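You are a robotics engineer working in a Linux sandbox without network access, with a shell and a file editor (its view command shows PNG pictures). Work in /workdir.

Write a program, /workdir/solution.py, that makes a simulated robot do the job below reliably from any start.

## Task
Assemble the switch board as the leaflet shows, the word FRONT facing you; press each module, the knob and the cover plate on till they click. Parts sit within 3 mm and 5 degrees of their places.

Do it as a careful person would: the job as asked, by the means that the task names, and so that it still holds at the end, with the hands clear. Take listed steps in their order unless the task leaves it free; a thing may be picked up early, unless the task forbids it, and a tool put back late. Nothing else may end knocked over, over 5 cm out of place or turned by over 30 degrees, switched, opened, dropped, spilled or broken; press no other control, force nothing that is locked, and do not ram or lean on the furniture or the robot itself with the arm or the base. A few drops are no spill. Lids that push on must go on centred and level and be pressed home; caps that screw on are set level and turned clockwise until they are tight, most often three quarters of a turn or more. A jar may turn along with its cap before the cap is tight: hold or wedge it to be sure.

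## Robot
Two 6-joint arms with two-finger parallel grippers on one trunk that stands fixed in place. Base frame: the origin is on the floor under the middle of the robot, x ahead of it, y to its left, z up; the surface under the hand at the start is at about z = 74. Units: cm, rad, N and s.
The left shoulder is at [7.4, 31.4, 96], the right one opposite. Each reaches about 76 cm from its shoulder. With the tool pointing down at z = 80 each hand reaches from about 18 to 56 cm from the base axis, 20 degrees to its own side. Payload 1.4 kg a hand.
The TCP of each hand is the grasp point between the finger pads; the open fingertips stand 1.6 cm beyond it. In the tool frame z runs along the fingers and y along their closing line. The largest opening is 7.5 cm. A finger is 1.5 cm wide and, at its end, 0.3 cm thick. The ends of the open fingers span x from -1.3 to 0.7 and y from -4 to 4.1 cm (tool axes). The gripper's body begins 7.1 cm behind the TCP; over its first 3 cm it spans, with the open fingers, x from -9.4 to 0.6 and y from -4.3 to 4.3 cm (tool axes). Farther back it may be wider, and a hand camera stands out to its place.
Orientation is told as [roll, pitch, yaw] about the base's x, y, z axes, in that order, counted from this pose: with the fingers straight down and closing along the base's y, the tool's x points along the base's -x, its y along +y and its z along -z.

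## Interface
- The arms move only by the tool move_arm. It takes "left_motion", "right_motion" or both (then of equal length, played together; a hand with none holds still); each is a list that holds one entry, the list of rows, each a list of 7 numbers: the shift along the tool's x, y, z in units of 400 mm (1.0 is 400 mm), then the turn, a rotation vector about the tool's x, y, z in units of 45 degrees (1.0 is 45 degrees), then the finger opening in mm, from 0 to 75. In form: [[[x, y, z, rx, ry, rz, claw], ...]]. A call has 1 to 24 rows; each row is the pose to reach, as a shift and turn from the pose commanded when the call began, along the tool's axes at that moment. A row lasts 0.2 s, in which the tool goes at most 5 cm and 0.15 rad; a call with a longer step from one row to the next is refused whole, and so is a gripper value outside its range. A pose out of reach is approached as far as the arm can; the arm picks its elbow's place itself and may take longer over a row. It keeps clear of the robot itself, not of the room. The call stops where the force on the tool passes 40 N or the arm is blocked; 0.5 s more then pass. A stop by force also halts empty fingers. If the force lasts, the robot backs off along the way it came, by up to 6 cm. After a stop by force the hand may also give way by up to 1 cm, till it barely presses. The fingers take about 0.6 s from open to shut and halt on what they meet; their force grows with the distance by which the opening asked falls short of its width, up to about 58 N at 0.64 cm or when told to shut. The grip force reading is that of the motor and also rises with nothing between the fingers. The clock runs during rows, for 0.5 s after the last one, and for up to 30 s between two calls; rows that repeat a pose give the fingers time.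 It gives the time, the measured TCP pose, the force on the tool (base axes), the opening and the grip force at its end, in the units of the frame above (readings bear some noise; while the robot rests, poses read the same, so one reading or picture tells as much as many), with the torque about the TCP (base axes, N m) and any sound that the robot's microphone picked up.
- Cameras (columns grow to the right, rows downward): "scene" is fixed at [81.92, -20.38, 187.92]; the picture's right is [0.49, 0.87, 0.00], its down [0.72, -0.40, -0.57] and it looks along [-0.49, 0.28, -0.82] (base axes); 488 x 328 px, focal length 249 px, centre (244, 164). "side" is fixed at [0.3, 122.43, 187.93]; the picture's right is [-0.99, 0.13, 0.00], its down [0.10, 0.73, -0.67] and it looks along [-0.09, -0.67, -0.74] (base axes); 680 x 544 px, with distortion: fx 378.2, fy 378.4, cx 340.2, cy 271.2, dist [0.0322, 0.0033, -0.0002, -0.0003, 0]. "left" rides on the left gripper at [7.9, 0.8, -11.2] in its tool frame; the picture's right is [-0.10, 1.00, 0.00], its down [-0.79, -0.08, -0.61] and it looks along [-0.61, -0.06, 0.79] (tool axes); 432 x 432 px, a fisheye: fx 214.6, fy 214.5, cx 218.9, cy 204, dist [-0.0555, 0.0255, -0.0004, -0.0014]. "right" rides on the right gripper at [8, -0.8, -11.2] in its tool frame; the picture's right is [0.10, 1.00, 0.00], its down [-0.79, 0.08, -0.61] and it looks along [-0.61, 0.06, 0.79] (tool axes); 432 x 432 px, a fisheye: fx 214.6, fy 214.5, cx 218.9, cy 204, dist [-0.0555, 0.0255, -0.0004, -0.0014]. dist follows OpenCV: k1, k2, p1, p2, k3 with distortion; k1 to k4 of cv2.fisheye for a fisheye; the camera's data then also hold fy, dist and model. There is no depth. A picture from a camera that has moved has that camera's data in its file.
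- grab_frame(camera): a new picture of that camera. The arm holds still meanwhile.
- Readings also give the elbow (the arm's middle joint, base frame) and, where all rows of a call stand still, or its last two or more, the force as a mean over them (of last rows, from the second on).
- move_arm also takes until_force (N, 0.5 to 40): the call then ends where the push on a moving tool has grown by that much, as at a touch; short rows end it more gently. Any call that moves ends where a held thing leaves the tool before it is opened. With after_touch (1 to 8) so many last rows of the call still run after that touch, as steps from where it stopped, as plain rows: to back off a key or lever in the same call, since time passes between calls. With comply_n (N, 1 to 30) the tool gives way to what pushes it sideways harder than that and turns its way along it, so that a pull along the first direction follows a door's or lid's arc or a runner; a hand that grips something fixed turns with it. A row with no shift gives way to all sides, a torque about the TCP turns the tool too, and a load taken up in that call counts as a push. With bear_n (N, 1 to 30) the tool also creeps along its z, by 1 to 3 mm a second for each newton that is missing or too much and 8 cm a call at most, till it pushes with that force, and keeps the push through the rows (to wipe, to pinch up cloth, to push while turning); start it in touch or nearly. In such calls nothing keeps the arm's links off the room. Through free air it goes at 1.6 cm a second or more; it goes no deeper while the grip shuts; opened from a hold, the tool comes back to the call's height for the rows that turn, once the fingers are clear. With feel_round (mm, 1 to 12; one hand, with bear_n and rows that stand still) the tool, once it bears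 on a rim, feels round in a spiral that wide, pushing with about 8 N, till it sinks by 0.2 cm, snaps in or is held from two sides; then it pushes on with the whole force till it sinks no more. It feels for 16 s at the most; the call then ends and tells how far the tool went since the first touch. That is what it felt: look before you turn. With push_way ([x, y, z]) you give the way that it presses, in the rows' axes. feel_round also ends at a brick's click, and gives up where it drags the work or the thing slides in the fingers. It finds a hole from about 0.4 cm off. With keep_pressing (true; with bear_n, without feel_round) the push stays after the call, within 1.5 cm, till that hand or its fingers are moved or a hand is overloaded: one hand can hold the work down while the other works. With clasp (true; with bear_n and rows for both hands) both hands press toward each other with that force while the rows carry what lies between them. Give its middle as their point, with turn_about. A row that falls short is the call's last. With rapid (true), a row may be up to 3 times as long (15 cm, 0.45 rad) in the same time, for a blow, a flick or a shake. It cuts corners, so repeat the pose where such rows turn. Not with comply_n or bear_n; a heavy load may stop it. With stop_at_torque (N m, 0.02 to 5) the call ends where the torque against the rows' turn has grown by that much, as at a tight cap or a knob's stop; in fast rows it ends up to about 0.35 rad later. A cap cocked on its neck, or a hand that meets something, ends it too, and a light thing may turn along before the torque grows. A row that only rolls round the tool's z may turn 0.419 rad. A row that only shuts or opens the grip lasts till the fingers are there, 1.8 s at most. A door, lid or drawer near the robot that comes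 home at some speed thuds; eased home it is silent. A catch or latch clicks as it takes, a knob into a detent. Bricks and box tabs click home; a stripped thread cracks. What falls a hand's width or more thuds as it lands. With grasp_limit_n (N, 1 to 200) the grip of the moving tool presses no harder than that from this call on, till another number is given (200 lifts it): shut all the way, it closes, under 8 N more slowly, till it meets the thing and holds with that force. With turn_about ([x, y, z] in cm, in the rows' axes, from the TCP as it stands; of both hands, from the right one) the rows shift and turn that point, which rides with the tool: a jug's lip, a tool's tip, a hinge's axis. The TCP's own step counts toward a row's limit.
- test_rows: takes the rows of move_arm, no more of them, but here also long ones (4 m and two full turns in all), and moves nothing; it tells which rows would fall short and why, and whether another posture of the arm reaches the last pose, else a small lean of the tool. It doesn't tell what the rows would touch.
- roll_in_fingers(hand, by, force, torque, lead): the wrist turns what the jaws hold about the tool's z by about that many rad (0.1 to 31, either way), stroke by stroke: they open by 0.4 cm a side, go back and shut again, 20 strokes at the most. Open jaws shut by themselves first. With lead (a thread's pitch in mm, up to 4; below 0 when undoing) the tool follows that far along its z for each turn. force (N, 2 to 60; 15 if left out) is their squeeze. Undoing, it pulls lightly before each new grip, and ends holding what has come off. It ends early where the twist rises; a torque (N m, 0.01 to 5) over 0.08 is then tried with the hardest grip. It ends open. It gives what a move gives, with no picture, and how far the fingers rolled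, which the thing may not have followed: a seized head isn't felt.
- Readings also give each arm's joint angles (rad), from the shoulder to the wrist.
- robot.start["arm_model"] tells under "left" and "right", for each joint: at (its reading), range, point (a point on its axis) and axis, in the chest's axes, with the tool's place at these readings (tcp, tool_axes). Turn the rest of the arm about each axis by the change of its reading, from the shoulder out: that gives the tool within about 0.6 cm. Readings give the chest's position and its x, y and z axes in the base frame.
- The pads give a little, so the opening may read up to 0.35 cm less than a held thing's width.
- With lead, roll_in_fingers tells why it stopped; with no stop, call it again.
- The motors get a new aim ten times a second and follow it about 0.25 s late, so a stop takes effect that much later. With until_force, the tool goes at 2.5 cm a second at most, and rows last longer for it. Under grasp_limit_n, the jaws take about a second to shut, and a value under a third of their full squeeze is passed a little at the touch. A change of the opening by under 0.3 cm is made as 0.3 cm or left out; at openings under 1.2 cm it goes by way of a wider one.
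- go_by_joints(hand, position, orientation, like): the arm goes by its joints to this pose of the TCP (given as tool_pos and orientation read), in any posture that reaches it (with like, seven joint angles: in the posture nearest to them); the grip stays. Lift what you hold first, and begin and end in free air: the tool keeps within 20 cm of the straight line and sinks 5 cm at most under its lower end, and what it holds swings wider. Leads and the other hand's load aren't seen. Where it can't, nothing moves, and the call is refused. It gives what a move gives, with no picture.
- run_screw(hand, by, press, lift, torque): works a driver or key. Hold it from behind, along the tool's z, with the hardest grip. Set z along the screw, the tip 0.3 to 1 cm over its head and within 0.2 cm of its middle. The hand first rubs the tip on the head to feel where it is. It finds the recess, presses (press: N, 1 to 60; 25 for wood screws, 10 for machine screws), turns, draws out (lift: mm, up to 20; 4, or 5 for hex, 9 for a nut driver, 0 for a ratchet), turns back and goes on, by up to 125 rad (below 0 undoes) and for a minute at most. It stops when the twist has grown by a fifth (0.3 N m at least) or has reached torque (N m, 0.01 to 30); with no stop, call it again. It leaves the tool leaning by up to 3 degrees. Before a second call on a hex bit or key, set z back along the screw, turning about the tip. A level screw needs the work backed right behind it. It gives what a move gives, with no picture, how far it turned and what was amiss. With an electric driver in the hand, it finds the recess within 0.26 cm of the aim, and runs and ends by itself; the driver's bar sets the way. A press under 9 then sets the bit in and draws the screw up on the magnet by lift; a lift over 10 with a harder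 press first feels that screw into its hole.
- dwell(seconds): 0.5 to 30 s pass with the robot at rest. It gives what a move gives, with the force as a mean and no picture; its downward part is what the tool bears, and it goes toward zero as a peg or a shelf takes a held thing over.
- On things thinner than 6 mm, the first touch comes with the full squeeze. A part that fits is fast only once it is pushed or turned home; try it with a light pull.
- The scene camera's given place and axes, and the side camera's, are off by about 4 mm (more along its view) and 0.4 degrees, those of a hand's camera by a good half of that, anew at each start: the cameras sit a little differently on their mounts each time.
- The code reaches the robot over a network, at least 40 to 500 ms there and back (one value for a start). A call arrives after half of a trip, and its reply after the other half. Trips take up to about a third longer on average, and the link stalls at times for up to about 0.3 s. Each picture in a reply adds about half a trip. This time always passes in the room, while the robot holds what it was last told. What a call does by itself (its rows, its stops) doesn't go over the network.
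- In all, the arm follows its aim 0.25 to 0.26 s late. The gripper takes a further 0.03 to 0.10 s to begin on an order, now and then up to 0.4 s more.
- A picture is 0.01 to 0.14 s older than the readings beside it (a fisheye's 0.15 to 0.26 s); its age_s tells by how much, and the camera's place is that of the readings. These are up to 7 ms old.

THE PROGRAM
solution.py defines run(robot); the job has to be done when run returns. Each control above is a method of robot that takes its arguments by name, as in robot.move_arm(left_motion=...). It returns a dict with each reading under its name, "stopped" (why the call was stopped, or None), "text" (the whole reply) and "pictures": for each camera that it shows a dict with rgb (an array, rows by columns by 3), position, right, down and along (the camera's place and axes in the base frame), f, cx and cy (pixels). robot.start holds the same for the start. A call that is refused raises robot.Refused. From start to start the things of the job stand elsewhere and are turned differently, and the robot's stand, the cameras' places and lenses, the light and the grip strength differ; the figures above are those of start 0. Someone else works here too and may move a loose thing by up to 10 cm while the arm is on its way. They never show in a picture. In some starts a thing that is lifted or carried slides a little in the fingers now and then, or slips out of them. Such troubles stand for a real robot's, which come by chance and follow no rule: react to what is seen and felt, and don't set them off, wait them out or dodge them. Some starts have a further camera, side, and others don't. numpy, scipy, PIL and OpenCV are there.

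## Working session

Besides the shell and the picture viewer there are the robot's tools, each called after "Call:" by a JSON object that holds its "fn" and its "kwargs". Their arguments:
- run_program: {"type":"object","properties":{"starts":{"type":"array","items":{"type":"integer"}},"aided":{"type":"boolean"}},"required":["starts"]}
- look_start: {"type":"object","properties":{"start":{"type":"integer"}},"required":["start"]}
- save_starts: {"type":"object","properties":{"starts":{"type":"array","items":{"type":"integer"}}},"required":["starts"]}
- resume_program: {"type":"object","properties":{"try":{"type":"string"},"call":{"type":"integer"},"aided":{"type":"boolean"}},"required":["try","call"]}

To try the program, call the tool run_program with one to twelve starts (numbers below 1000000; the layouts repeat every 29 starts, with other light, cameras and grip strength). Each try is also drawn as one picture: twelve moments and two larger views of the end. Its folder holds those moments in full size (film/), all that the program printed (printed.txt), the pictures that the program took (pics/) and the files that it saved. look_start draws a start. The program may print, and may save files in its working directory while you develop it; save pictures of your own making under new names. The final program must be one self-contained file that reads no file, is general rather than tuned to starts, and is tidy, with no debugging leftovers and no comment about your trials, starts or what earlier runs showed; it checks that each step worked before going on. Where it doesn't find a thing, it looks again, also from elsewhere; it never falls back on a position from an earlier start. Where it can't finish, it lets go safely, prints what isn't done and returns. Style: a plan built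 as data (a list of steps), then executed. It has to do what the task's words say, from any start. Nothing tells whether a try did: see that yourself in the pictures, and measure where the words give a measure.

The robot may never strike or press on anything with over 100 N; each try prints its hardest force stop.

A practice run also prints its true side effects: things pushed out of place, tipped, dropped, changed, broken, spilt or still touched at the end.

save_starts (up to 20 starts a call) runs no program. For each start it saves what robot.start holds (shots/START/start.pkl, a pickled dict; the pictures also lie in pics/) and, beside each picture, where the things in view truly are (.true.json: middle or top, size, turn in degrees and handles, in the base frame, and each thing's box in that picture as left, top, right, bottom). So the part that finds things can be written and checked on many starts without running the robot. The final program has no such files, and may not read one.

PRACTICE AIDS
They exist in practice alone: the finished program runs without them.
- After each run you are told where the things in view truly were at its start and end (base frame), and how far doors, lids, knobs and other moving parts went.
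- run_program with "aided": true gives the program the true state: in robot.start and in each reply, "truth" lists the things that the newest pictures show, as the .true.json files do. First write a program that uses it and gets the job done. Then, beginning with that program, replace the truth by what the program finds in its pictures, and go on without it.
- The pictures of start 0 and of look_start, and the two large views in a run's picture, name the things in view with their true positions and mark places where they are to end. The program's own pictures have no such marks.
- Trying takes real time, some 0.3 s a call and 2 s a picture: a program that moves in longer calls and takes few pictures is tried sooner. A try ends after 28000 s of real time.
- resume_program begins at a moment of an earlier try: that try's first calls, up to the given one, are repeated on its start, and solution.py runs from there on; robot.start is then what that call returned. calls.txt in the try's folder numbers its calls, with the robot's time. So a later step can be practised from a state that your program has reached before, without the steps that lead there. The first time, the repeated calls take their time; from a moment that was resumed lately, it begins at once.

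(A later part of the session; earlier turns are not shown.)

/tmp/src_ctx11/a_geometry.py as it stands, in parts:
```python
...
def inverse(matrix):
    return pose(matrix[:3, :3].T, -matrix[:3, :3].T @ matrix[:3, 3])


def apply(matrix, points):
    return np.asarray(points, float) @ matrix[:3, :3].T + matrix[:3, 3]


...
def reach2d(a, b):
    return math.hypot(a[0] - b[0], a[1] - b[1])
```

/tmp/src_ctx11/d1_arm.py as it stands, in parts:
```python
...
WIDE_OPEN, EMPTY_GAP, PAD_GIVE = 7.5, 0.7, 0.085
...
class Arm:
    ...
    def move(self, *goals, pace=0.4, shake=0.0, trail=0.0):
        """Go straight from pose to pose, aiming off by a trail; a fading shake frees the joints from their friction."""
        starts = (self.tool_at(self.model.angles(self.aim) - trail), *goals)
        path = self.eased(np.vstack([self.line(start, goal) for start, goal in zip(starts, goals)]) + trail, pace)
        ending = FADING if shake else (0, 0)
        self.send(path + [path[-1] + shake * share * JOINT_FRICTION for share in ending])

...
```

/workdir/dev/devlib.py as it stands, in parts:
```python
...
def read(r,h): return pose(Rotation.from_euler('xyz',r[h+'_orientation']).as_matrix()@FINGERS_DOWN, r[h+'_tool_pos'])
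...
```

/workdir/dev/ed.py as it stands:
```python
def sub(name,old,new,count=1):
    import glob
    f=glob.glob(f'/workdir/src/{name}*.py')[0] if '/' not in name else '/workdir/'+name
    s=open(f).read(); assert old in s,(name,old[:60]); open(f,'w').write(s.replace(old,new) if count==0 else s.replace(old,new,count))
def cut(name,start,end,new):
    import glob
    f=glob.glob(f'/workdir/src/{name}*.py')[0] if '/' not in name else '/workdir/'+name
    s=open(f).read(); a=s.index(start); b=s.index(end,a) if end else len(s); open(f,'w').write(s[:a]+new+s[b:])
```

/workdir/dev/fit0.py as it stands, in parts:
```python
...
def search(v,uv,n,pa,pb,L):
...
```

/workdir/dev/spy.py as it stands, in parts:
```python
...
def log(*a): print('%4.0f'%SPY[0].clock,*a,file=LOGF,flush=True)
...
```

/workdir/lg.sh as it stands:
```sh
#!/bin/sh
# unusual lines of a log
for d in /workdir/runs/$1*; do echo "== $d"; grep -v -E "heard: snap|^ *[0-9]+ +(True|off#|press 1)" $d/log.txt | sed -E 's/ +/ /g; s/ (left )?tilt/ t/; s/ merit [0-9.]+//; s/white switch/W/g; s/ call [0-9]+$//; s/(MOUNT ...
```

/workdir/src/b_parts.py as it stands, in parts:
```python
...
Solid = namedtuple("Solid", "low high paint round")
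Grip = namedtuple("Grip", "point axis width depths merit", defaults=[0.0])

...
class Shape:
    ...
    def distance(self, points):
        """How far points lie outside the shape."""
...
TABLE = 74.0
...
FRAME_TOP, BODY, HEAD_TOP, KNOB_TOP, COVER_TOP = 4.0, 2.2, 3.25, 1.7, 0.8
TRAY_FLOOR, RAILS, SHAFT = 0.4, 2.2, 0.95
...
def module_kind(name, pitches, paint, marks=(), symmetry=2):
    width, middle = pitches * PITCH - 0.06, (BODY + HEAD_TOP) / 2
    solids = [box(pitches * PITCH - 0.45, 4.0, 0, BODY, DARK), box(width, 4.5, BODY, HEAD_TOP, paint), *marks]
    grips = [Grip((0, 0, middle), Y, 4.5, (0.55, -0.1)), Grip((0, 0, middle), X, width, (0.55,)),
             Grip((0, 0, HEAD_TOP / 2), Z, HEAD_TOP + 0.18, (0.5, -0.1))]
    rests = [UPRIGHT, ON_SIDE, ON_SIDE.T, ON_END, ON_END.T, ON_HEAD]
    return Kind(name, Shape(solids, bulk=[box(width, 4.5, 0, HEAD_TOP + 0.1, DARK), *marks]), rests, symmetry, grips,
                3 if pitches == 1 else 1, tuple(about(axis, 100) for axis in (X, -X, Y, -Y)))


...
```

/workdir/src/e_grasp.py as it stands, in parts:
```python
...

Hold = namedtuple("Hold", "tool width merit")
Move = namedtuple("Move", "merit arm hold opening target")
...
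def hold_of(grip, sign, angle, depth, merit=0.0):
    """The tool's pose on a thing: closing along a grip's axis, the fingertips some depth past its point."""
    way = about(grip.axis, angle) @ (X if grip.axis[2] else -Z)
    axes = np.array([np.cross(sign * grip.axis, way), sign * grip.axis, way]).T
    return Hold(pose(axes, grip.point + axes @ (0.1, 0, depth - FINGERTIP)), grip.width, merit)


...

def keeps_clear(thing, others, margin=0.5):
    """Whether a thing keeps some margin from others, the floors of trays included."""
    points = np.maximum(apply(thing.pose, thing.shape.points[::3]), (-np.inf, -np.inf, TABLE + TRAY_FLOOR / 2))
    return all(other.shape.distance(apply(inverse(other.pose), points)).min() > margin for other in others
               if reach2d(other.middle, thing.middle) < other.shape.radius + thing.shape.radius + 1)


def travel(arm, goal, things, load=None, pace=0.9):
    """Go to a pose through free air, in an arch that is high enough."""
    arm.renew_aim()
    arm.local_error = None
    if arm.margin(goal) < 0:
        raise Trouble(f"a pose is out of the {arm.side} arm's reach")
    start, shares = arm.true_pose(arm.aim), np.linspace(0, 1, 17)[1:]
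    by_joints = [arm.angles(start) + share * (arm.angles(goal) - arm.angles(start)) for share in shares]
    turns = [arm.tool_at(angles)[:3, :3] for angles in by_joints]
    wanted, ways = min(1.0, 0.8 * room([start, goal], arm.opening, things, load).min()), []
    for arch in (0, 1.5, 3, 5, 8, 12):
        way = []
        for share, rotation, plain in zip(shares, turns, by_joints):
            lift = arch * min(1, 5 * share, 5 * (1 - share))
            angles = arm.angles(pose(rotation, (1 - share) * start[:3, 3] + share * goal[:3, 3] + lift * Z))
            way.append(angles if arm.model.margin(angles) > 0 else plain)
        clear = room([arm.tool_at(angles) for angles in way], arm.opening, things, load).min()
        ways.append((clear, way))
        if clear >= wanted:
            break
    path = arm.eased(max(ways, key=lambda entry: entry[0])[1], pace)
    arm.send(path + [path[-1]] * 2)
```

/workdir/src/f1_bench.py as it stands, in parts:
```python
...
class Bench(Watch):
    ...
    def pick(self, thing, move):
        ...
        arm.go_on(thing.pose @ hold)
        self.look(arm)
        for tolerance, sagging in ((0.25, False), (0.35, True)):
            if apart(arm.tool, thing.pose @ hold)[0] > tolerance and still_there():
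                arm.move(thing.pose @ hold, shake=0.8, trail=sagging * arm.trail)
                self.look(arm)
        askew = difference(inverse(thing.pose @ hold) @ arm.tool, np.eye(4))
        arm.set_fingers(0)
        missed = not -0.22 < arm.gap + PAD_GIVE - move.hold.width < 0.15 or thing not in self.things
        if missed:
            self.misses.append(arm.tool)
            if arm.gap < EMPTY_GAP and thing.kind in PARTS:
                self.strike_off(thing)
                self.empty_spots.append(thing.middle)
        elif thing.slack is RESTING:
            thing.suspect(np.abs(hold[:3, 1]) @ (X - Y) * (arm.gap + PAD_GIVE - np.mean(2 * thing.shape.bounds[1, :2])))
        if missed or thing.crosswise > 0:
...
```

Call:
{"fn": "run_program", "kwargs": {"starts": [351,367,370,375,379,380,391,356,357,358,359,360]}}

```text
start 351: the program ran to its end; ended at 1368 s after 709 calls; force stops 0; side effects: none; picture: runs/063_start351/film.png
truly, at the start (base frame, cm): switch board frame middle [51.6, -13.8, 76.0], turned 91.0 degrees; white switch module middle [52.8, 14.8, 76.1], turned -90.0 degrees; white switch module middle [43.6, 22.3, 75.5], turned -63.0 degrees; black blank module middle [47.1, 6.5, 75.4], turned -66.0 degrees; white switch module middle [60.5, 30.7, 75.1], turned 90.0 degrees; fan regulator module middle [61.0, 19.8, 76.5], turned -90.0 degrees; green pilot light module middle [43.4, 1.3, 75.4], turned 171.0 degrees; red switch module middle [55.9, 5.1, 75.5], turned 12.0 degrees; three-pin outlet module middle [61.0, 11.3, 76.0], turned -90.0 degrees; white switch module middle [44.6, 14.8, 76.1], turned -90.0 degrees; black blank module middle [56.4, 21.0, 75.4], turned 6.0 degrees; round fan knob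 middle [61.6, 0.7, 75.2], turned -15.0 degrees; brown cover plate middle [52.0, -37.8, 76.6], turned -97.0 degrees; yellow t-shirt middle [40.4, 61.7, 76.8], its own corners (two of the hem, then the upper outer ends) [[38.1, 56.6, 74.1], [32.6, 66.8, 74.2], [32.2, 66.1, 74.2], [45.1, 59.3, 74.1]], the middle of its top edge [46.2, 66.5, 74.5], 19% lying open; cover tray middle [52.0, -37.8, 75.1], turned -97.0 degrees
truly, at the end (base frame, cm): switch board frame middle [31.2, 6.4, 76.0], turned -90.0 degrees; white switch module middle [35.1, 9.7, 77.6], turned 90.0 degrees; white switch module middle [35.0, 5.2, 77.5], turned 89.0 degrees; black blank module middle [27.3, 0.8, 77.5], turned 90.0 degrees; white switch module middle [27.3, 3.0, 77.6], turned 90.0 degrees; fan regulator module middle [35.0, 1.8, 78.0], turned 90.0 degrees; green pilot light module middle [27.4, 12.0, 77.5], turned 89.0 degrees; red switch module middle [27.4, 9.8, 77.6], turned 89.0 degrees; three-pin outlet module middle [27.3, 6.4, 77.5], turned -91.0 degrees; white switch module middle [35.0, 12.0, 77.6], turned -90.0 degrees; black blank module middle [35.1, 7.5, 77.4], turned 90.0 degrees; round fan knob middle [35.0, 1.8, 80.0], turned -166.0 degrees; brown cover plate middle [31.2, 6.4, 78.4], turned -90.0 degrees; yellow t-shirt middle [40.4, 61.7, 76.8], its own corners (two of the hem, then the upper outer ends) [[38.1, 56.6, 74.1], [32.6, 66.8, 74.2], [32.2, 66.1, 74.2], [45.1, 59.3, 74.1]], the middle of its top edge [46.2, 66.5, 74.5], 19% lying open; cover tray middle [52.0, -37.8, 75.1], turned -97.0 degrees
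The switch board is assembled.

start 367: the program ran to its end; ended at 1647 s after 748 calls; force stops 0; side effects: none; picture: runs/063_start367/film.png
truly, at the start (base frame, cm): switch board frame middle [55.5, -4.0, 76.0], turned -104.0 degrees; white switch module middle [55.0, 26.3, 75.5], turned -21.0 degrees; white switch module middle [49.3, 31.4, 76.1], turned -90.0 degrees; black blank module middle [49.3, 19.4, 76.0], turned -90.0 degrees; white switch module middle [57.4, 13.4, 76.1], turned -90.0 degrees; fan regulator module middle [65.7, 30.4, 76.5], turned -90.0 degrees; green pilot light module middle [51.1, 12.6, 75.4], turned 155.0 degrees; red switch module middle [57.8, 21.2, 75.5], turned 104.0 degrees; three-pin outlet module middle [65.7, 21.9, 76.0], turned -90.0 degrees; white switch module middle [49.3, 25.4, 76.1], turned -90.0 degrees; black blank module middle [57.5, 31.4, 76.0], turned -90.0 degrees; brown cover plate middle [57.2, -30.6, 76.6], turned -83.0 degrees; cover tray middle [57.2, -30.6, 75.1], turned -83.0 degrees; yellow t-shirt middle [45.4, 71.7, 76.8], its own corners (two of the hem, then the upper outer ends) [[43.1, 66.6, 74.1], [37.6, 76.8, 74.2], [37.2, 76.1, 74.2], [50.1, 69.3, 74.1]], the middle of its top edge [51.2, 76.5, 74.5], 19% lying open
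truly, at the end (base frame, cm): switch board frame middle [31.6, 7.0, 76.0], turned -91.0 degrees; white switch module middle [35.4, 5.9, 77.5], turned 89.0 degrees; white switch module middle [35.5, 12.6, 77.6], turned 89.0 degrees; black blank module middle [35.4, 8.1, 77.5], turned -91.0 degrees; white switch module middle [27.7, 3.7, 77.6], turned 89.0 degrees; fan regulator module middle [35.4, 2.5, 78.0], turned 90.0 degrees; green pilot light module middle [27.8, 12.7, 77.5], turned 89.0 degrees; red switch module middle [27.8, 10.4, 77.6], turned 89.0 degrees; three-pin outlet module middle [27.8, 7.1, 77.5], turned -91.0 degrees; white switch module middle [35.5, 10.4, 77.5], turned 89.0 degrees; black blank module middle [27.7, 1.4, 77.4], turned 89.0 degrees; round fan knob middle [35.4, 2.5, 80.0], turned 178.0 degrees; brown cover plate middle [31.6, 7.0, 78.4], turned -91.0 degrees; yellow t-shirt middle [45.4, 71.7, 76.8], its own corners (two of the hem, then the upper outer ends) [[43.1, 66.6, 74.1], [37.6, 76.8, 74.2], [37.2, 76.1, 74.2], [50.1, 69.3, 74.1]], the middle of its top edge [51.2, 76.5, 74.5], 19% lying open; cover tray middle [57.2, -30.6, 75.1], turned -83.0 degrees; module tray middle [57.5, 22.4, 74.7], turned -90.0 degrees
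The switch board is assembled.

start 370: the program ran to its end; ended at 5054 s after 1964 calls; force stops 0; side effects: none; picture: runs/063_start370/film.png
truly, at the start (base frame, cm): switch board frame middle [53.5, -10.2, 76.0], turned 164.0 degrees; white switch module middle [52.8, 19.8, 76.1], turned -90.0 degrees; white switch module middle [40.2, 32.4, 75.1], turned -84.0 degrees; black blank module middle [44.5, 5.7, 75.4], turned 93.0 degrees; white switch module middle [52.8, 7.8, 76.1], turned -90.0 degrees; fan regulator module middle [61.0, 24.8, 76.5], turned -90.0 degrees; green pilot light module middle [61.7, 11.4, 75.4], turned -89.0 degrees; red switch module middle [49.6, 12.1, 75.5], turned 96.0 degrees; three-pin outlet module middle [61.0, 16.3, 76.0], turned -90.0 degrees; white switch module middle [45.3, 16.3, 75.5], turned -60.0 degrees; black blank module middle [49.7, 27.8, 75.4], turned 77.0 degrees; round fan knob middle [61.0, 7.8, 75.2], turned -90.0 degrees; brown cover plate middle [53.3, -36.6, 76.6], turned -88.0 degrees; cover tray middle [53.3, -36.6, 75.1], turned -88.0 degrees; yellow t-shirt middle [40.4, 66.7, 76.8], its own corners (two of the hem, then the upper outer ends) [[38.1, 61.6, 74.1], [32.6, 71.8, 74.2], [32.2, 71.1, 74.2], [45.1, 64.3, 74.1]], the middle of its top edge [46.2, 71.5, 74.5], 19% lying open
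truly, at the end (base frame, cm): switch board frame middle [30.4, 6.8, 76.0], turned -90.0 degrees; white switch module middle [34.2, 12.5, 77.6], turned -90.0 degrees; white switch module middle [40.1, 34.2, 75.1], turned -79.0 degrees; black blank module middle [34.2, 8.0, 77.5], turned 90.0 degrees; white switch module middle [34.2, 5.7, 77.6], turned -90.0 degrees; fan regulator module middle [34.3, 2.4, 78.0], turned 90.0 degrees; green pilot light module middle [26.5, 12.5, 77.5], turned 90.0 degrees; red switch module middle [26.5, 10.2, 77.5], turned 90.0 degrees; three-pin outlet module middle [47.4, 50.3, 77.3], turned -124.0 degrees; white switch module middle [34.3, 10.2, 77.6], turned 91.0 degrees; black blank module middle [51.2, 30.2, 75.4], turned 79.0 degrees; round fan knob middle [47.4, 50.7, 74.8], turned -60.0 degrees; brown cover plate middle [53.3, -36.6, 76.6], turned -88.0 degrees; yellow t-shirt middle [40.4, 66.7, 76.7], its own corners (two of the hem, then the upper outer ends) [[38.1, 61.6, 74.1], [32.6, 71.8, 74.2], [32.1, 71.1, 74.2], [45.1, 64.3, 74.1]], the middle of its top edge [46.2, 71.5, 74.5], 19% lying open; cover tray middle [53.3, -36.6, 75.1], turned -88.0 degrees; module tray middle [53.7, 18.9, 74.7], turned -91.0 degrees
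Stopped, as the outlet could not be got hold of. Not done: outlet, white switch, blank, knob, cover

start 375: the program ran to its end; ended at 1342 s after 751 calls; force stops 2, the hardest at 40 N; side effects: none; picture: runs/063_start375/film.png
truly, at the start (base frame, cm): switch board frame middle [52.9, -14.2, 76.0], turned 164.0 degrees; white switch module middle [53.0, 14.8, 76.1], turned -94.0 degrees; white switch module middle [43.6, 21.7, 75.5], turned 172.0 degrees; black blank module middle [45.8, 8.3, 75.4], turned 51.0 degrees; white switch module middle [52.2, 2.9, 76.1], turned -94.0 degrees; fan regulator module middle [61.6, 19.2, 76.5], turned -94.0 degrees; green pilot light module middle [44.0, 3.5, 76.0], turned -94.0 degrees; red switch module middle [54.2, 9.5, 75.5], turned -106.0 degrees; three-pin outlet module middle [61.8, 6.8, 76.0], turned 110.0 degrees; white switch module middle [45.7, 14.4, 75.5], turned 64.0 degrees; black blank module middle [53.5, 20.8, 76.0], turned -94.0 degrees; round fan knob middle [61.2, -0.6, 75.2], turned 56.0 degrees; brown cover plate middle [53.2, -39.2, 76.6], turned -94.0 degrees; yellow t-shirt middle [40.4, 61.7, 76.8], its own corners (two of the hem, then the upper outer ends) [[38.1, 56.6, 74.1], [32.6, 66.8, 74.2], [32.2, 66.1, 74.2], [45.1, 59.3, 74.1]], the middle of its top edge [46.2, 66.5, 74.5], 19% lying open; cover tray middle [53.2, -39.2, 75.1], turned -94.0 degrees
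truly, at the end (base frame, cm): switch board frame middle [29.6, 6.6, 76.0], turned -91.0 degrees; white switch module middle [25.6, 3.3, 77.5], turned 89.0 degrees; white switch module middle [33.5, 9.9, 77.6], turned 89.0 degrees; black blank module middle [25.6, 1.0, 77.5], turned 89.0 degrees; white switch module middle [33.4, 5.4, 77.5], turned 89.0 degrees; fan regulator module middle [33.3, 2.0, 78.0], turned 89.0 degrees; green pilot light module middle [25.8, 12.3, 77.5], turned -91.0 degrees; red switch module middle [25.7, 10.0, 77.6], turned 89.0 degrees; three-pin outlet module middle [25.7, 6.6, 77.5], turned -91.0 degrees; white switch module middle [33.5, 12.1, 77.6], turned 89.0 degrees; black blank module middle [33.4, 7.6, 77.5], turned -91.0 degrees; round fan knob middle [33.3, 2.0, 80.0], turned -28.0 degrees; brown cover plate middle [29.6, 6.6, 78.4], turned -92.0 degrees; yellow t-shirt middle [40.4, 61.7, 76.8], its own corners (two of the hem, then the upper outer ends) [[38.1, 56.6, 74.1], [32.6, 66.8, 74.2], [32.2, 66.1, 74.2], [45.1, 59.3, 74.1]], the middle of its top edge [46.2, 66.5, 74.5], 19% lying open; cover tray middle [53.2, -39.2, 75.1], turned -94.0 degrees
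The switch board is assembled.

start 379: the program ran to its end; ended at 1406 s after 686 calls; force stops 0; side effects: none; picture: runs/063_start379/film.png
truly, at the start (base frame, cm): switch board frame middle [53.0, -7.8, 76.0], turned -81.0 degrees; white switch module middle [49.9, 26.6, 75.5], turned -4.0 degrees; white switch module middle [45.1, 26.6, 76.1], turned -91.0 degrees; black blank module middle [60.8, 10.5, 75.4], turned 107.0 degrees; white switch module middle [49.0, 7.5, 75.5], turned -24.0 degrees; fan regulator module middle [60.3, 24.1, 76.5], turned -74.0 degrees; green pilot light module middle [46.5, 14.4, 75.4], turned -24.0 degrees; red switch module middle [53.2, 16.7, 75.5], turned -66.0 degrees; three-pin outlet module middle [61.3, 16.7, 76.0], turned -91.0 degrees; white switch module middle [44.9, 20.6, 76.1], turned -91.0 degrees; black blank module middle [43.4, 9.0, 75.4], turned 70.0 degrees; round fan knob middle [62.7, 5.4, 75.2], turned 159.0 degrees; brown cover plate middle [52.7, -33.4, 76.6], turned -88.0 degrees; cover tray middle [52.7, -33.4, 75.1], turned -88.0 degrees; yellow t-shirt middle [40.4, 66.7, 76.8], its own corners (two of the hem, then the upper outer ends) [[38.1, 61.6, 74.1], [32.6, 71.8, 74.2], [32.2, 71.1, 74.2], [45.1, 64.3, 74.1]], the middle of its top edge [46.2, 71.5, 74.5], 19% lying open
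truly, at the end (base frame, cm): switch board frame middle [31.6, 6.5, 76.0], turned -90.0 degrees; white switch module middle [35.4, 5.4, 77.6], turned 89.0 degrees; white switch module middle [35.5, 9.9, 77.6], turned 90.0 degrees; black blank module middle [27.7, 0.9, 77.5], turned 89.0 degrees; white switch module middle [27.7, 3.2, 77.6], turned 90.0 degrees; fan regulator module middle [35.4, 2.0, 78.0], turned 90.0 degrees; green pilot light module middle [27.8, 12.2, 77.5], turned 90.0 degrees; red switch module middle [27.8, 9.9, 77.6], turned 90.0 degrees; three-pin outlet module middle [27.7, 6.5, 77.5], turned -90.0 degrees; white switch module middle [35.5, 12.1, 77.6], turned -90.0 degrees; black blank module middle [35.4, 7.6, 77.5], turned 90.0 degrees; round fan knob middle [35.4, 2.0, 80.0], turned 131.0 degrees; brown cover plate middle [31.6, 6.5, 78.4], turned -90.0 degrees; yellow t-shirt middle [40.4, 66.7, 76.8], its own corners (two of the hem, then the upper outer ends) [[38.1, 61.6, 74.1], [32.6, 71.8, 74.2], [32.2, 71.1, 74.2], [45.1, 64.3, 74.1]], the middle of its top edge [46.2, 71.5, 74.5], 19% lying open; cover tray middle [52.7, -33.4, 75.1], turned -88.0 degrees; module tray middle [53.1, 17.4, 74.7], turned -91.0 degrees
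The switch board is assembled.

start 380: the program ran to its end; ended at 1441 s after 745 calls; force stops 0; side effects: none; picture: runs/063_start380/film.png
truly, at the start (base frame, cm): switch board frame middle [51.6, -13.8, 76.0], turned 91.0 degrees; white switch module middle [52.8, 14.8, 76.1], turned -90.0 degrees; white switch module middle [43.6, 22.3, 75.5], turned -63.0 degrees; black blank module middle [47.1, 6.5, 75.4], turned -66.0 degrees; white switch module middle [60.5, 30.7, 75.1], turned 90.0 degrees; fan regulator module middle [61.0, 19.8, 76.5], turned -90.0 degrees; green pilot light module middle [43.4, 1.3, 75.4], turned 171.0 degrees; red switch module middle [55.9, 5.1, 75.5], turned 12.0 degrees; three-pin outlet module middle [61.0, 11.3, 76.0], turned -90.0 degrees; white switch module middle [44.6, 14.8, 76.1], turned -90.0 degrees; black blank module middle [56.4, 21.0, 75.4], turned 6.0 degrees; round fan knob middle [61.6, 0.7, 75.2], turned -15.0 degrees; brown cover plate middle [52.0, -37.8, 76.6], turned -97.0 degrees; yellow t-shirt middle [40.4, 61.7, 76.8], its own corners (two of the hem, then the upper outer ends) [[38.1, 56.6, 74.1], [32.6, 66.8, 74.2], [32.2, 66.1, 74.2], [45.1, 59.3, 74.1]], the middle of its top edge [46.2, 66.5, 74.5], 19% lying open; cover tray middle [52.0, -37.8, 75.1], turned -97.0 degrees; module tray middle [52.8, 11.8, 74.7], turned -90.0 degrees
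truly, at the end (base frame, cm): switch board frame middle [29.2, 7.6, 76.0], turned -90.0 degrees; white switch module middle [33.0, 11.0, 77.6], turned 90.0 degrees; white switch module middle [33.0, 6.5, 77.6], turned 90.0 degrees; black blank module middle [33.1, 8.7, 77.4], turned 90.0 degrees; white switch module middle [25.4, 4.2, 77.6], turned 90.0 degrees; fan regulator module middle [33.1, 3.1, 78.0], turned 90.0 degrees; green pilot light module middle [25.4, 13.2, 77.4], turned 90.0 degrees; red switch module middle [25.4, 10.9, 77.6], turned 90.0 degrees; three-pin outlet module middle [25.3, 7.6, 77.5], turned -90.0 degrees; white switch module middle [33.0, 13.2, 77.6], turned -90.0 degrees; black blank module middle [25.4, 1.9, 77.4], turned 90.0 degrees; round fan knob middle [33.1, 3.1, 80.0], turned 3.0 degrees; brown cover plate middle [29.2, 7.6, 78.4], turned -89.0 degrees; yellow t-shirt middle [40.4, 61.7, 76.8], its own corners (two of the hem, then the upper outer ends) [[38.1, 56.6, 74.1], [32.6, 66.8, 74.2], [32.2, 66.1, 74.2], [45.1, 59.3, 74.1]], the middle of its top edge [46.2, 66.5, 74.5], 19% lying open; cover tray middle [52.0, -37.8, 75.1], turned -97.0 degrees
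The switch board is assembled.

start 391: the program ran to its end; ended at 1396 s after 696 calls; force stops 0; side effects: none; picture: runs/063_start391/film.png
truly, at the start (base frame, cm): switch board frame middle [53.1, -0.3, 76.0], turned -69.0 degrees; white switch module middle [50.8, 29.3, 75.5], turned 45.0 degrees; white switch module middle [39.9, 42.4, 75.1], turned -87.0 degrees; black blank module middle [44.6, 23.8, 76.0], turned -90.0 degrees; white switch module middle [54.9, 16.0, 75.5], turned -65.0 degrees; fan regulator module middle [59.8, 31.8, 76.5], turned 170.0 degrees; green pilot light module middle [44.5, 19.3, 75.4], turned 90.0 degrees; red switch module middle [44.4, 35.3, 75.5], turned -19.0 degrees; three-pin outlet module middle [62.1, 24.1, 76.0], turned -155.0 degrees; white switch module middle [44.6, 29.8, 76.1], turned -90.0 degrees; black blank module middle [59.9, 37.4, 75.4], turned 96.0 degrees; round fan knob middle [61.5, 15.1, 75.2], turned -25.0 degrees; brown cover plate middle [51.8, -27.1, 76.6], turned -88.0 degrees; cover tray middle [51.8, -27.1, 75.1], turned -88.0 degrees; yellow t-shirt middle [40.4, 76.7, 76.8], its own corners (two of the hem, then the upper outer ends) [[38.1, 71.6, 74.1], [32.6, 81.8, 74.2], [32.2, 81.1, 74.2], [45.1, 74.3, 74.1]], the middle of its top edge [46.2, 81.5, 74.5], 19% lying open
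truly, at the end (base frame, cm): switch board frame middle [31.1, 7.1, 76.0], turned -90.0 degrees; white switch module middle [34.9, 6.0, 77.5], turned 90.0 degrees; white switch module middle [27.2, 3.7, 77.6], turned 90.0 degrees; black blank module middle [34.9, 8.3, 77.4], turned 90.0 degrees; white switch module middle [34.9, 12.8, 77.5], turned 90.0 degrees; fan regulator module middle [34.9, 2.6, 78.0], turned 90.0 degrees; green pilot light module middle [27.2, 12.7, 77.5], turned 90.0 degrees; red switch module middle [27.2, 10.5, 77.6], turned 90.0 degrees; three-pin outlet module middle [27.2, 7.1, 77.5], turned -90.0 degrees; white switch module middle [34.9, 10.5, 77.5], turned 90.0 degrees; black blank module middle [27.2, 1.5, 77.4], turned 90.0 degrees; round fan knob middle [34.9, 2.6, 80.0], turned -164.0 degrees; brown cover plate middle [31.1, 7.1, 78.4], turned -90.0 degrees; cover tray middle [51.8, -27.1, 75.1], turned -88.0 degrees; module tray middle [52.8, 26.8, 74.7], turned -90.0 degrees; yellow t-shirt middle [40.4, 76.7, 76.8], its own corners (two of the hem, then the upper outer ends) [[38.1, 71.6, 74.1], [32.6, 81.8, 74.2], [32.2, 81.1, 74.2], [45.1, 74.3, 74.1]], the middle of its top edge [46.2, 81.5, 74.5], 19% lying open
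The switch board is assembled.

start 356: the program ran to its end; ended at 1195 s after 676 calls; force stops 0; side effects: none; picture: runs/063_start356/film.png
truly, at the start (base frame, cm): switch board frame middle [49.7, -8.4, 76.0], turned -11.0 degrees; white switch module middle [50.1, 19.6, 75.5], turned 111.0 degrees; white switch module middle [44.6, 25.8, 76.1], turned -90.0 degrees; black blank module middle [47.1, 7.4, 75.4], turned 48.0 degrees; white switch module middle [52.8, 7.8, 76.1], turned -90.0 degrees; fan regulator module middle [60.3, 23.5, 76.5], turned 111.0 degrees; green pilot light module middle [26.9, 23.7, 75.0], turned 137.0 degrees; red switch module middle [51.2, 12.0, 75.5], turned -79.0 degrees; three-pin outlet module middle [61.0, 16.3, 76.0], turned -90.0 degrees; white switch module middle [43.6, 19.6, 75.5], turned 106.0 degrees; black blank module middle [52.8, 25.8, 76.0], turned -90.0 degrees; round fan knob middle [61.4, 10.1, 75.2], turned 67.0 degrees; brown cover plate middle [51.9, -33.7, 76.6], turned -85.0 degrees; yellow t-shirt middle [40.4, 66.7, 76.8], its own corners (two of the hem, then the upper outer ends) [[38.1, 61.6, 74.1], [32.6, 71.8, 74.2], [32.2, 71.1, 74.2], [45.1, 64.3, 74.1]], the middle of its top edge [46.2, 71.5, 74.5], 19% lying open; cover tray middle [51.9, -33.7, 75.1], turned -85.0 degrees; module tray middle [52.8, 16.8, 74.7], turned -90.0 degrees
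truly, at the end (base frame, cm): switch board frame middle [31.2, 7.2, 76.0], turned -90.0 degrees; white switch module middle [35.0, 10.6, 77.6], turned 90.0 degrees; white switch module middle [35.0, 12.8, 77.5], turned 90.0 degrees; black blank module middle [27.3, 1.6, 77.4], turned 89.0 degrees; white switch module middle [27.3, 3.9, 77.6], turned 90.0 degrees; fan regulator module middle [35.0, 2.7, 78.0], turned -90.0 degrees; green pilot light module middle [27.4, 12.9, 77.5], turned 90.0 degrees; red switch module middle [27.4, 10.6, 77.5], turned 90.0 degrees; three-pin outlet module middle [27.3, 7.3, 77.5], turned -90.0 degrees; white switch module middle [35.0, 6.1, 77.6], turned 90.0 degrees; black blank module middle [35.0, 8.3, 77.5], turned 90.0 degrees; round fan knob middle [35.0, 2.7, 80.0], turned 142.0 degrees; brown cover plate middle [31.2, 7.2, 78.4], turned 89.0 degrees; yellow t-shirt middle [40.4, 66.7, 76.8], its own corners (two of the hem, then the upper outer ends) [[38.1, 61.6, 74.1], [32.6, 71.8, 74.2], [32.2, 71.1, 74.2], [45.1, 64.3, 74.1]], the middle of its top edge [46.2, 71.5, 74.5], 19% lying open; cover tray middle [51.9, -33.7, 75.1], turned -85.0 degrees; module tray middle [52.8, 16.8, 74.7], turned -90.0 degrees
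The switch board is assembled.

start 357: the program ran to its end; ended at 1197 s after 644 calls; force stops 0; side effects: none; picture: runs/063_start357/film.png
truly, at the start (base frame, cm): switch board frame middle [55.2, 1.0, 76.0], turned -86.0 degrees; white switch module middle [57.2, 28.5, 76.1], turned -89.0 degrees; white switch module middle [48.8, 34.3, 76.1], turned -89.0 degrees; black blank module middle [47.1, 22.7, 75.4], turned 172.0 degrees; white switch module middle [58.7, 17.8, 75.5], turned -105.0 degrees; fan regulator module middle [65.1, 36.1, 76.5], turned -159.0 degrees; green pilot light module middle [50.5, 15.0, 75.4], turned 79.0 degrees; red switch module middle [57.3, 22.5, 76.1], turned -89.0 degrees; three-pin outlet module middle [65.4, 25.2, 76.0], turned -89.0 degrees; white switch module middle [48.6, 28.9, 75.5], turned -60.0 degrees; black blank module middle [57.0, 34.5, 76.0], turned -89.0 degrees; round fan knob middle [65.6, 16.7, 75.2], turned -89.0 degrees; brown cover plate middle [57.5, -24.2, 76.6], turned -92.0 degrees; cover tray middle [57.5, -24.2, 75.1], turned -92.0 degrees; yellow t-shirt middle [45.4, 76.7, 76.8], its own corners (two of the hem, then the upper outer ends) [[43.1, 71.6, 74.1], [37.6, 81.8, 74.2], [37.2, 81.1, 74.2], [50.1, 74.3, 74.1]], the middle of its top edge [51.2, 81.5, 74.5], 19% lying open
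truly, at the end (base frame, cm): switch board frame middle [31.1, 6.8, 76.0], turned -91.0 degrees; white switch module middle [35.0, 10.1, 77.6], turned 89.0 degrees; white switch module middle [35.0, 12.4, 77.6], turned 89.0 degrees; black blank module middle [27.1, 1.3, 77.5], turned 89.0 degrees; white switch module middle [27.2, 3.5, 77.6], turned 89.0 degrees; fan regulator module middle [34.8, 2.3, 78.0], turned 89.0 degrees; green pilot light module middle [27.3, 12.5, 77.5], turned 89.0 degrees; red switch module middle [27.3, 10.3, 77.6], turned 89.0 degrees; three-pin outlet module middle [27.2, 6.9, 77.5], turned -91.0 degrees; white switch module middle [34.9, 5.6, 77.6], turned 89.0 degrees; black blank module middle [34.9, 7.9, 77.5], turned -91.0 degrees; round fan knob middle [34.8, 2.3, 80.0], turned -164.0 degrees; brown cover plate middle [31.1, 6.8, 78.4], turned 88.0 degrees; module tray middle [57.2, 25.5, 74.7], turned -89.0 degrees; cover tray middle [57.7, -24.1, 75.1], turned -91.0 degrees; yellow t-shirt middle [45.4, 76.7, 76.8], its own corners (two of the hem, then the upper outer ends) [[43.1, 71.6, 74.1], [37.6, 81.8, 74.2], [37.2, 81.1, 74.2], [50.1, 74.3, 74.1]], the middle of its top edge [51.2, 81.5, 74.5], 19% lying open
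The switch board is assembled.

start 358: the program ran to its end; ended at 1233 s after 613 calls; force stops 0; side effects: none; picture: runs/063_start358/film.png
truly, at the start (base frame, cm): switch board frame middle [56.7, -4.5, 76.0], turned -166.0 degrees; white switch module middle [52.4, 24.2, 76.1], turned -86.0 degrees; white switch module middle [43.9, 31.7, 75.5], turned -90.0 degrees; black blank module middle [44.6, 17.6, 76.0], turned -86.0 degrees; white switch module middle [53.2, 12.2, 76.1], turned -86.0 degrees; fan regulator module middle [58.5, 28.3, 76.5], turned -160.0 degrees; green pilot light module middle [47.1, 10.6, 75.4], turned 49.0 degrees; red switch module middle [52.8, 18.2, 76.1], turned -86.0 degrees; three-pin outlet module middle [60.8, 21.2, 76.0], turned -86.0 degrees; white switch module middle [45.3, 22.0, 75.5], turned -96.0 degrees; black blank module middle [52.0, 30.1, 76.0], turned -86.0 degrees; round fan knob middle [59.8, 11.9, 75.2], turned 74.0 degrees; brown cover plate middle [52.7, -30.8, 76.6], turned -85.0 degrees; yellow t-shirt middle [40.4, 71.7, 76.8], its own corners (two of the hem, then the upper outer ends) [[38.1, 66.6, 74.1], [32.6, 76.8, 74.2], [32.2, 76.1, 74.2], [45.1, 69.3, 74.1]], the middle of its top edge [46.2, 76.5, 74.5], 19% lying open; cover tray middle [52.7, -30.8, 75.1], turned -85.0 degrees; module tray middle [52.6, 21.2, 74.7], turned -86.0 degrees
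truly, at the end (base frame, cm): switch board frame middle [31.2, 6.2, 76.0], turned -89.0 degrees; white switch module middle [34.9, 11.9, 77.5], turned -90.0 degrees; white switch module middle [35.0, 5.1, 77.6], turned 91.0 degrees; black blank module middle [35.0, 7.4, 77.4], turned -90.0 degrees; white switch module middle [27.3, 2.8, 77.6], turned -90.0 degrees; fan regulator module middle [35.0, 1.8, 78.0], turned 91.0 degrees; green pilot light module middle [27.2, 11.8, 77.4], turned 91.0 degrees; red switch module middle [27.2, 9.6, 77.6], turned -90.0 degrees; three-pin outlet module middle [27.3, 6.2, 77.5], turned -89.0 degrees; white switch module middle [34.9, 9.6, 77.6], turned 90.0 degrees; black blank module middle [27.3, 0.6, 77.5], turned 91.0 degrees; round fan knob middle [35.0, 1.8, 80.0], turned -1.0 degrees; brown cover plate middle [31.2, 6.2, 78.4], turned -90.0 degrees; cover tray middle [52.7, -30.8, 75.1], turned -85.0 degrees; yellow t-shirt middle [40.4, 71.7, 76.8], its own corners (two of the hem, then the upper outer ends) [[38.1, 66.6, 74.1], [32.6, 76.8, 74.2], [32.2, 76.1, 74.2], [45.1, 69.3, 74.1]], the middle of its top edge [46.2, 76.5, 74.5], 19% lying open; module tray middle [52.6, 21.2, 74.7], turned -86.0 degrees
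The switch board is assembled.

start 359: the program ran to its end; ended at 1166 s after 620 calls; force stops 1, the hardest at 40 N; side effects: none; picture: runs/063_start359/film.png
truly, at the start (base frame, cm): switch board frame middle [50.0, -2.7, 76.0], turned -91.0 degrees; white switch module middle [50.8, 23.8, 75.5], turned 13.0 degrees; white switch module middle [54.7, 31.5, 75.5], turned -44.0 degrees; black blank module middle [46.8, 30.4, 75.4], turned -135.0 degrees; white switch module middle [52.8, 12.8, 76.1], turned -90.0 degrees; fan regulator module middle [61.0, 29.8, 76.5], turned -90.0 degrees; green pilot light module middle [44.6, 12.8, 76.0], turned -90.0 degrees; red switch module middle [52.8, 18.8, 76.1], turned -90.0 degrees; three-pin outlet module middle [61.0, 21.3, 76.0], turned -90.0 degrees; white switch module middle [44.6, 24.8, 76.1], turned -90.0 degrees; black blank module middle [58.6, 39.6, 75.0], turned 95.0 degrees; round fan knob middle [61.0, 12.8, 75.2], turned -90.0 degrees; brown cover plate middle [52.2, -28.6, 76.6], turned -99.0 degrees; yellow t-shirt middle [40.4, 71.7, 76.8], its own corners (two of the hem, then the upper outer ends) [[38.1, 66.6, 74.1], [32.6, 76.8, 74.2], [32.2, 76.1, 74.2], [45.1, 69.3, 74.1]], the middle of its top edge [46.2, 76.5, 74.5], 19% lying open; cover tray middle [52.2, -28.6, 75.1], turned -99.0 degrees
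truly, at the end (base frame, cm): switch board frame middle [30.0, 7.3, 76.0], turned -91.0 degrees; white switch module middle [33.8, 6.1, 77.5], turned 89.0 degrees; white switch module middle [26.1, 4.0, 77.6], turned 89.0 degrees; black blank module middle [33.9, 8.3, 77.5], turned 89.0 degrees; white switch module middle [34.0, 12.8, 77.6], turned 89.0 degrees; fan regulator module middle [33.8, 2.7, 78.0], turned 89.0 degrees; green pilot light module middle [26.3, 13.0, 77.5], turned -91.0 degrees; red switch module middle [26.3, 10.7, 77.6], turned 89.0 degrees; three-pin outlet module middle [26.2, 7.4, 77.5], turned -91.0 degrees; white switch module middle [33.9, 10.6, 77.6], turned -91.0 degrees; black blank module middle [26.0, 1.7, 77.4], turned 89.0 degrees; round fan knob middle [33.8, 2.7, 80.0], turned -166.0 degrees; brown cover plate middle [30.0, 7.3, 78.4], turned -91.0 degrees; yellow t-shirt middle [40.4, 71.7, 76.8], its own corners (two of the hem, then the upper outer ends) [[38.1, 66.6, 74.1], [32.6, 76.8, 74.2], [32.2, 76.1, 74.2], [45.1, 69.3, 74.1]], the middle of its top edge [46.2, 76.5, 74.5], 19% lying open; cover tray middle [52.2, -28.6, 75.1], turned -99.0 degrees; module tray middle [52.8, 21.8, 74.7], turned -90.0 degrees
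The switch board is assembled.

start 360: the program ran to its end; ended at 1250 s after 669 calls; force stops 1, the hardest at 40 N; side effects: none; picture: runs/063_start360/film.png
truly, at the start (base frame, cm): switch board frame middle [52.6, -2.8, 76.0], turned -90.0 degrees; white switch module middle [52.8, 24.8, 76.1], turned -90.0 degrees; white switch module middle [42.7, 30.9, 75.5], turned -6.0 degrees; black blank module middle [34.2, 34.6, 75.0], turned -136.0 degrees; white switch module middle [45.9, 18.2, 75.5], turned 56.0 degrees; fan regulator module middle [61.6, 30.9, 76.5], turned -157.0 degrees; green pilot light module middle [44.6, 12.8, 76.0], turned -90.0 degrees; red switch module middle [54.1, 17.5, 75.5], turned -38.0 degrees; three-pin outlet module middle [62.3, 23.6, 76.0], turned 101.0 degrees; white switch module middle [43.1, 24.0, 75.5], turned 127.0 degrees; black blank module middle [54.9, 33.0, 75.4], turned 80.0 degrees; round fan knob middle [62.5, 15.2, 75.2], turned 24.0 degrees; brown cover plate middle [52.2, -27.7, 76.6], turned -90.0 degrees; yellow t-shirt middle [40.4, 71.7, 76.8], its own corners (two of the hem, then the upper outer ends) [[38.1, 66.6, 74.1], [32.6, 76.8, 74.2], [32.2, 76.1, 74.2], [45.1, 69.3, 74.1]], the middle of its top edge [46.2, 76.5, 74.5], 19% lying open; cover tray middle [52.2, -27.7, 75.1], turned -90.0 degrees; module tray middle [52.8, 21.8, 74.7], turned -90.0 degrees
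truly, at the end (base frame, cm): switch board frame middle [31.0, 6.9, 76.0], turned -91.0 degrees; white switch module middle [34.9, 12.5, 77.6], turned 89.0 degrees; white switch module middle [34.8, 5.7, 77.6], turned 89.0 degrees; black blank module middle [34.8, 8.0, 77.5], turned 89.0 degrees; white switch module middle [34.8, 10.2, 77.6], turned 89.0 degrees; fan regulator module middle [34.8, 2.4, 78.0], turned 89.0 degrees; green pilot light module middle [27.2, 12.6, 77.5], turned -91.0 degrees; red switch module middle [27.1, 10.3, 77.6], turned 89.0 degrees; three-pin outlet module middle [27.1, 7.0, 77.5], turned -91.0 degrees; white switch module middle [27.0, 3.6, 77.5], turned 89.0 degrees; black blank module middle [27.0, 1.3, 77.4], turned 89.0 degrees; round fan knob middle [34.8, 2.4, 80.0], turned -66.0 degrees; brown cover plate middle [31.0, 6.9, 78.4], turned -91.0 degrees; yellow t-shirt middle [40.4, 71.7, 76.8], its own corners (two of the hem, then the upper outer ends) [[38.1, 66.6, 74.1], [32.6, 76.8, 74.2], [32.2, 76.1, 74.2], [45.1, 69.3, 74.1]], the middle of its top edge [46.2, 76.5, 74.5], 19% lying open; cover tray middle [52.2, -27.7, 75.1], turned -90.0 degrees; module tray middle [52.8, 21.8, 74.7], turned -90.0 degrees
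The switch board is assembled.
```

```bash
cd /workdir; ./lg.sh 063_start370 'look#|TROUBLE|False|pick|MOUNT outl|MOUNT red' 150 | awk '$1>=640 && $1<=1250' | head -50
```

```text
 671 pick? knob [60.9 7.9 75.2] up [ 0. -0. 1.] t -40 w 2.7 open 3.3 [48. 50.] #104
 719 pick? outlet [61.2 16.1 76. ] up [-0. 0. 1.] t -30 w 4.44 open 5.0 [48. 50.] #111
 734 look#111 hand 0.1 0.2 -pilot light[62. 11.] +pilot light[60. 6.]
 760 look#116 hand 0.1 0.1 -outlet[48. 50.]
 764 look#117 hand 0.2 0.2 -knob[48. 50.]
 779 look#120 hand 0.1 0.3 +outlet[49. 52.]
 808 pick? pilot light [59.3 5.9 75.4] up [-1. -0. 0.1] t -30 w 3.43 open 5.6 [32.66 28.6 ] #126
 855 False [3.63, 5.62] 
 855 pick? pilot light [59.5 5.9 75.4] up [-1. 0. 0.1] t -30 w 3.43 open 5.6 [32.96 28.6 ] #132
 889 False [3.63, 5.6] 
 889 pick? pilot light [59.4 5.8 75.4] up [-1. 0. 0.1] t -30 w 3.43 open 5.6 [33.49 28.6 ] #136
 926 False [3.63, 5.62] 
 926 pick? pilot light [59.4 5.9 75.5] up [-1. 0. 0.1] t -30 w 3.43 open 5.6 [33.49 28.6 ] #141
 967 False [3.63, 5.62] 
 967 pick? pilot light [59.6 6. 75.4] up [-1. 0. 0.1] t -30 w 3.43 open 5.6 [33.71 28.6 ] #147
1001 False [3.63, 5.6] 
1001 pick? pilot light [59.5 6. 75.5] up [-1. 0. 0.1] t -30 w 3.43 open 5.6 [33.65 28.6 ] #151
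1039 False [3.63, 5.62] 
1039 TROUBLE the pilot light could not be got hold of
1043 pick? pilot light [59.5 6. 75.5] up [-1. 0. 0.1] t -30 w 3.43 open 5.6 [33.79 28.6 ] #157
1078 False [3.63, 5.62] 
1078 pick? pilot light [59.6 6.1 75.4] up [-1. 0. 0.1] t -30 w 3.43 open 5.6 merit -1.4 [33.79 28.6 ] #161
1112 False [3.63, 5.62] 
1112 pick? pilot light [59.7 6.2 75.4] up [-1. 0. 0.1] t -30 w 3.43 open 5.6 merit -3.3 [33.91 28.6 ] #165
1149 False [3.63, 5.62] 
1149 pick? pilot light [59.8 6.2 75.4] up [-1. 0. 0.1] t -30 w 3.43 open 5.6 merit -5.4 [34.03 28.6 ] #170
1188 False [3.63, 5.62] 
1188 pick? pilot light [59.7 6.3 75.4] up [-1. -0. 0.1] t -30 w 3.43 open 5.6 merit -7.4 [33.9 28.6] #175
1222 False [3.63, 5.62] 
1222 pick? pilot light [59.7 6.3 75.4] up [-1. 0. 0.1] t -30 w 3.43 open 5.6 merit -9.4 [33.9 28.6] #179
```

```bash
cd /workdir; cat > /tmp/e.py <<'E'
exec(open('/workdir/dev/ed.py').read())
cut('e_','def keeps_clear(','def travel(','''def keeps_clear(thing, others, margin=0.5):
    """Whether a thing keeps some margin from others, the floors of trays included."""
    def edges_from(one, other):
        points = np.maximum(apply(one.pose, one.shape.points[::3]), (-np.inf, -np.inf, TABLE + TRAY_FLOOR / 2))
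        return other.shape.distance(apply(inverse(other.pose), points)).min()

    return all(edges_from(thing, other) > margin and edges_from(other, thing) > margin for other in others
               if reach2d(other.middle, thing.middle) < other.shape.radius + thing.shape.radius + 1)


''')
sub('b_','Grip = namedtuple("Grip", "point axis width depths merit", defaults=[0.0])','Grip = namedtuple("Grip", "point axis width depths merit relief", defaults=[0.0, 0.0])')
sub('b_','Z, HEAD_TOP + 0.18, (0.5, -0.1))]','Z, HEAD_TOP + 0.1, (0.5, -0.1), relief=0.3)]')
sub('e_','Hold = namedtuple("Hold", "tool width merit")','Hold = namedtuple("Hold", "tool width relief merit")')
sub('e_','grip.width, merit)','grip.width, grip.relief, merit)')
sub('f1','missed = not -0.22 < arm.gap + PAD_GIVE - move.hold.width < 0.15 or thing not in self.things','missed = not -0.22 < arm.gap + PAD_GIVE - move.hold.width < 0.15 + move.hold.relief or thing not in self.things')
E
python3 /tmp/e.py; grep -n "Hold(" src/*; ./lg.sh 063 'TROUBLE|False \[' 110 | awk '/^==/{skip=($0~/370/)} !skip'
cat > dev/missstat.py <<'E'
import glob,re,collections
D=collections.Counter()
for f in sorted(glob.glob('/workdir/runs/0[4-9]*/log.txt')):
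    last=None;prev=None
    L=open(f).read().split('\n')
    for l in L:
        m=re.search(r'pick\? (.*?) \[.*up \[(.*?)\] (\w+) tilt (\S+) w (\S+) open (\S+)',l)
        if m: last=m
        m=re.match(r' *(\d+) +False \[([\d.]+), ([\d.]+)\]',l)
        if m and last and abs(float(m[3])-float(last[6]))<0.15 and 0.1<abs(float(m[2])+0.085-float(last[5]))<0.7: D[last[1],round(float(last[5]),2),m[2],f.split('/')[3]]+=1
for k,v in sorted(D.items()): print(k,v)
E
python3 dev/missstat.py
```

```text
src/e_grasp.py:20:    return Hold(pose(axes, grip.point + axes @ (0.1, 0, depth - FINGERTIP)), grip.width, grip.relief, merit)
== /workdir/runs/063_start351
 52 False [] 
== /workdir/runs/063_start356
== /workdir/runs/063_start357
 381 False [5.71, 1.65] 
 399 False [4.42, 6.61] 
== /workdir/runs/063_start358
 457 False [4.42, 6.6] 
== /workdir/runs/063_start359
 986 TROUBLE the left arm was stopped short
== /workdir/runs/063_start360
 84 False [1.68, 3.88] 
 524 False [4.41, 6.61] 
 982 TROUBLE the left arm was stopped short
== /workdir/runs/063_start367
 354 False [5.7, 1.61] 
1209 TROUBLE the W won't go into its slot
== /workdir/runs/063_start375
 83 False [1.66, 3.86] 
1131 TROUBLE the left arm was stopped short
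1135 TROUBLE the knob did not click
1171 TROUBLE the left arm was stopped short
1175 TROUBLE the knob did not click
== /workdir/runs/063_start379
== /workdir/runs/063_start380
 597 False [4.71, 6.73] 
 860 False [5.72, 1.61] 
== /workdir/runs/063_start391
 516 False [4.42, 5.81] 
('blank', 3.43, '3.55', '063_start370') 1
('knob', 1.7, '1.94', '062_start351') 1
('knob', 2.7, '2.83', '062_start351') 3
('knob', 2.7, '2.87', '062_start351') 1
('knob', 2.7, '2.9', '056_start318') 1
('pilot light', 3.43, '3.63', '063_start370') 13
('pilot light', 4.5, '4.71', '063_start380') 1
('pilot light', 4.5, '4.72', '059_start322') 1
('white switch', 3.35, '3.49', '042_start228') 1
('white switch', 3.35, '3.74', '061_start343') 1
```

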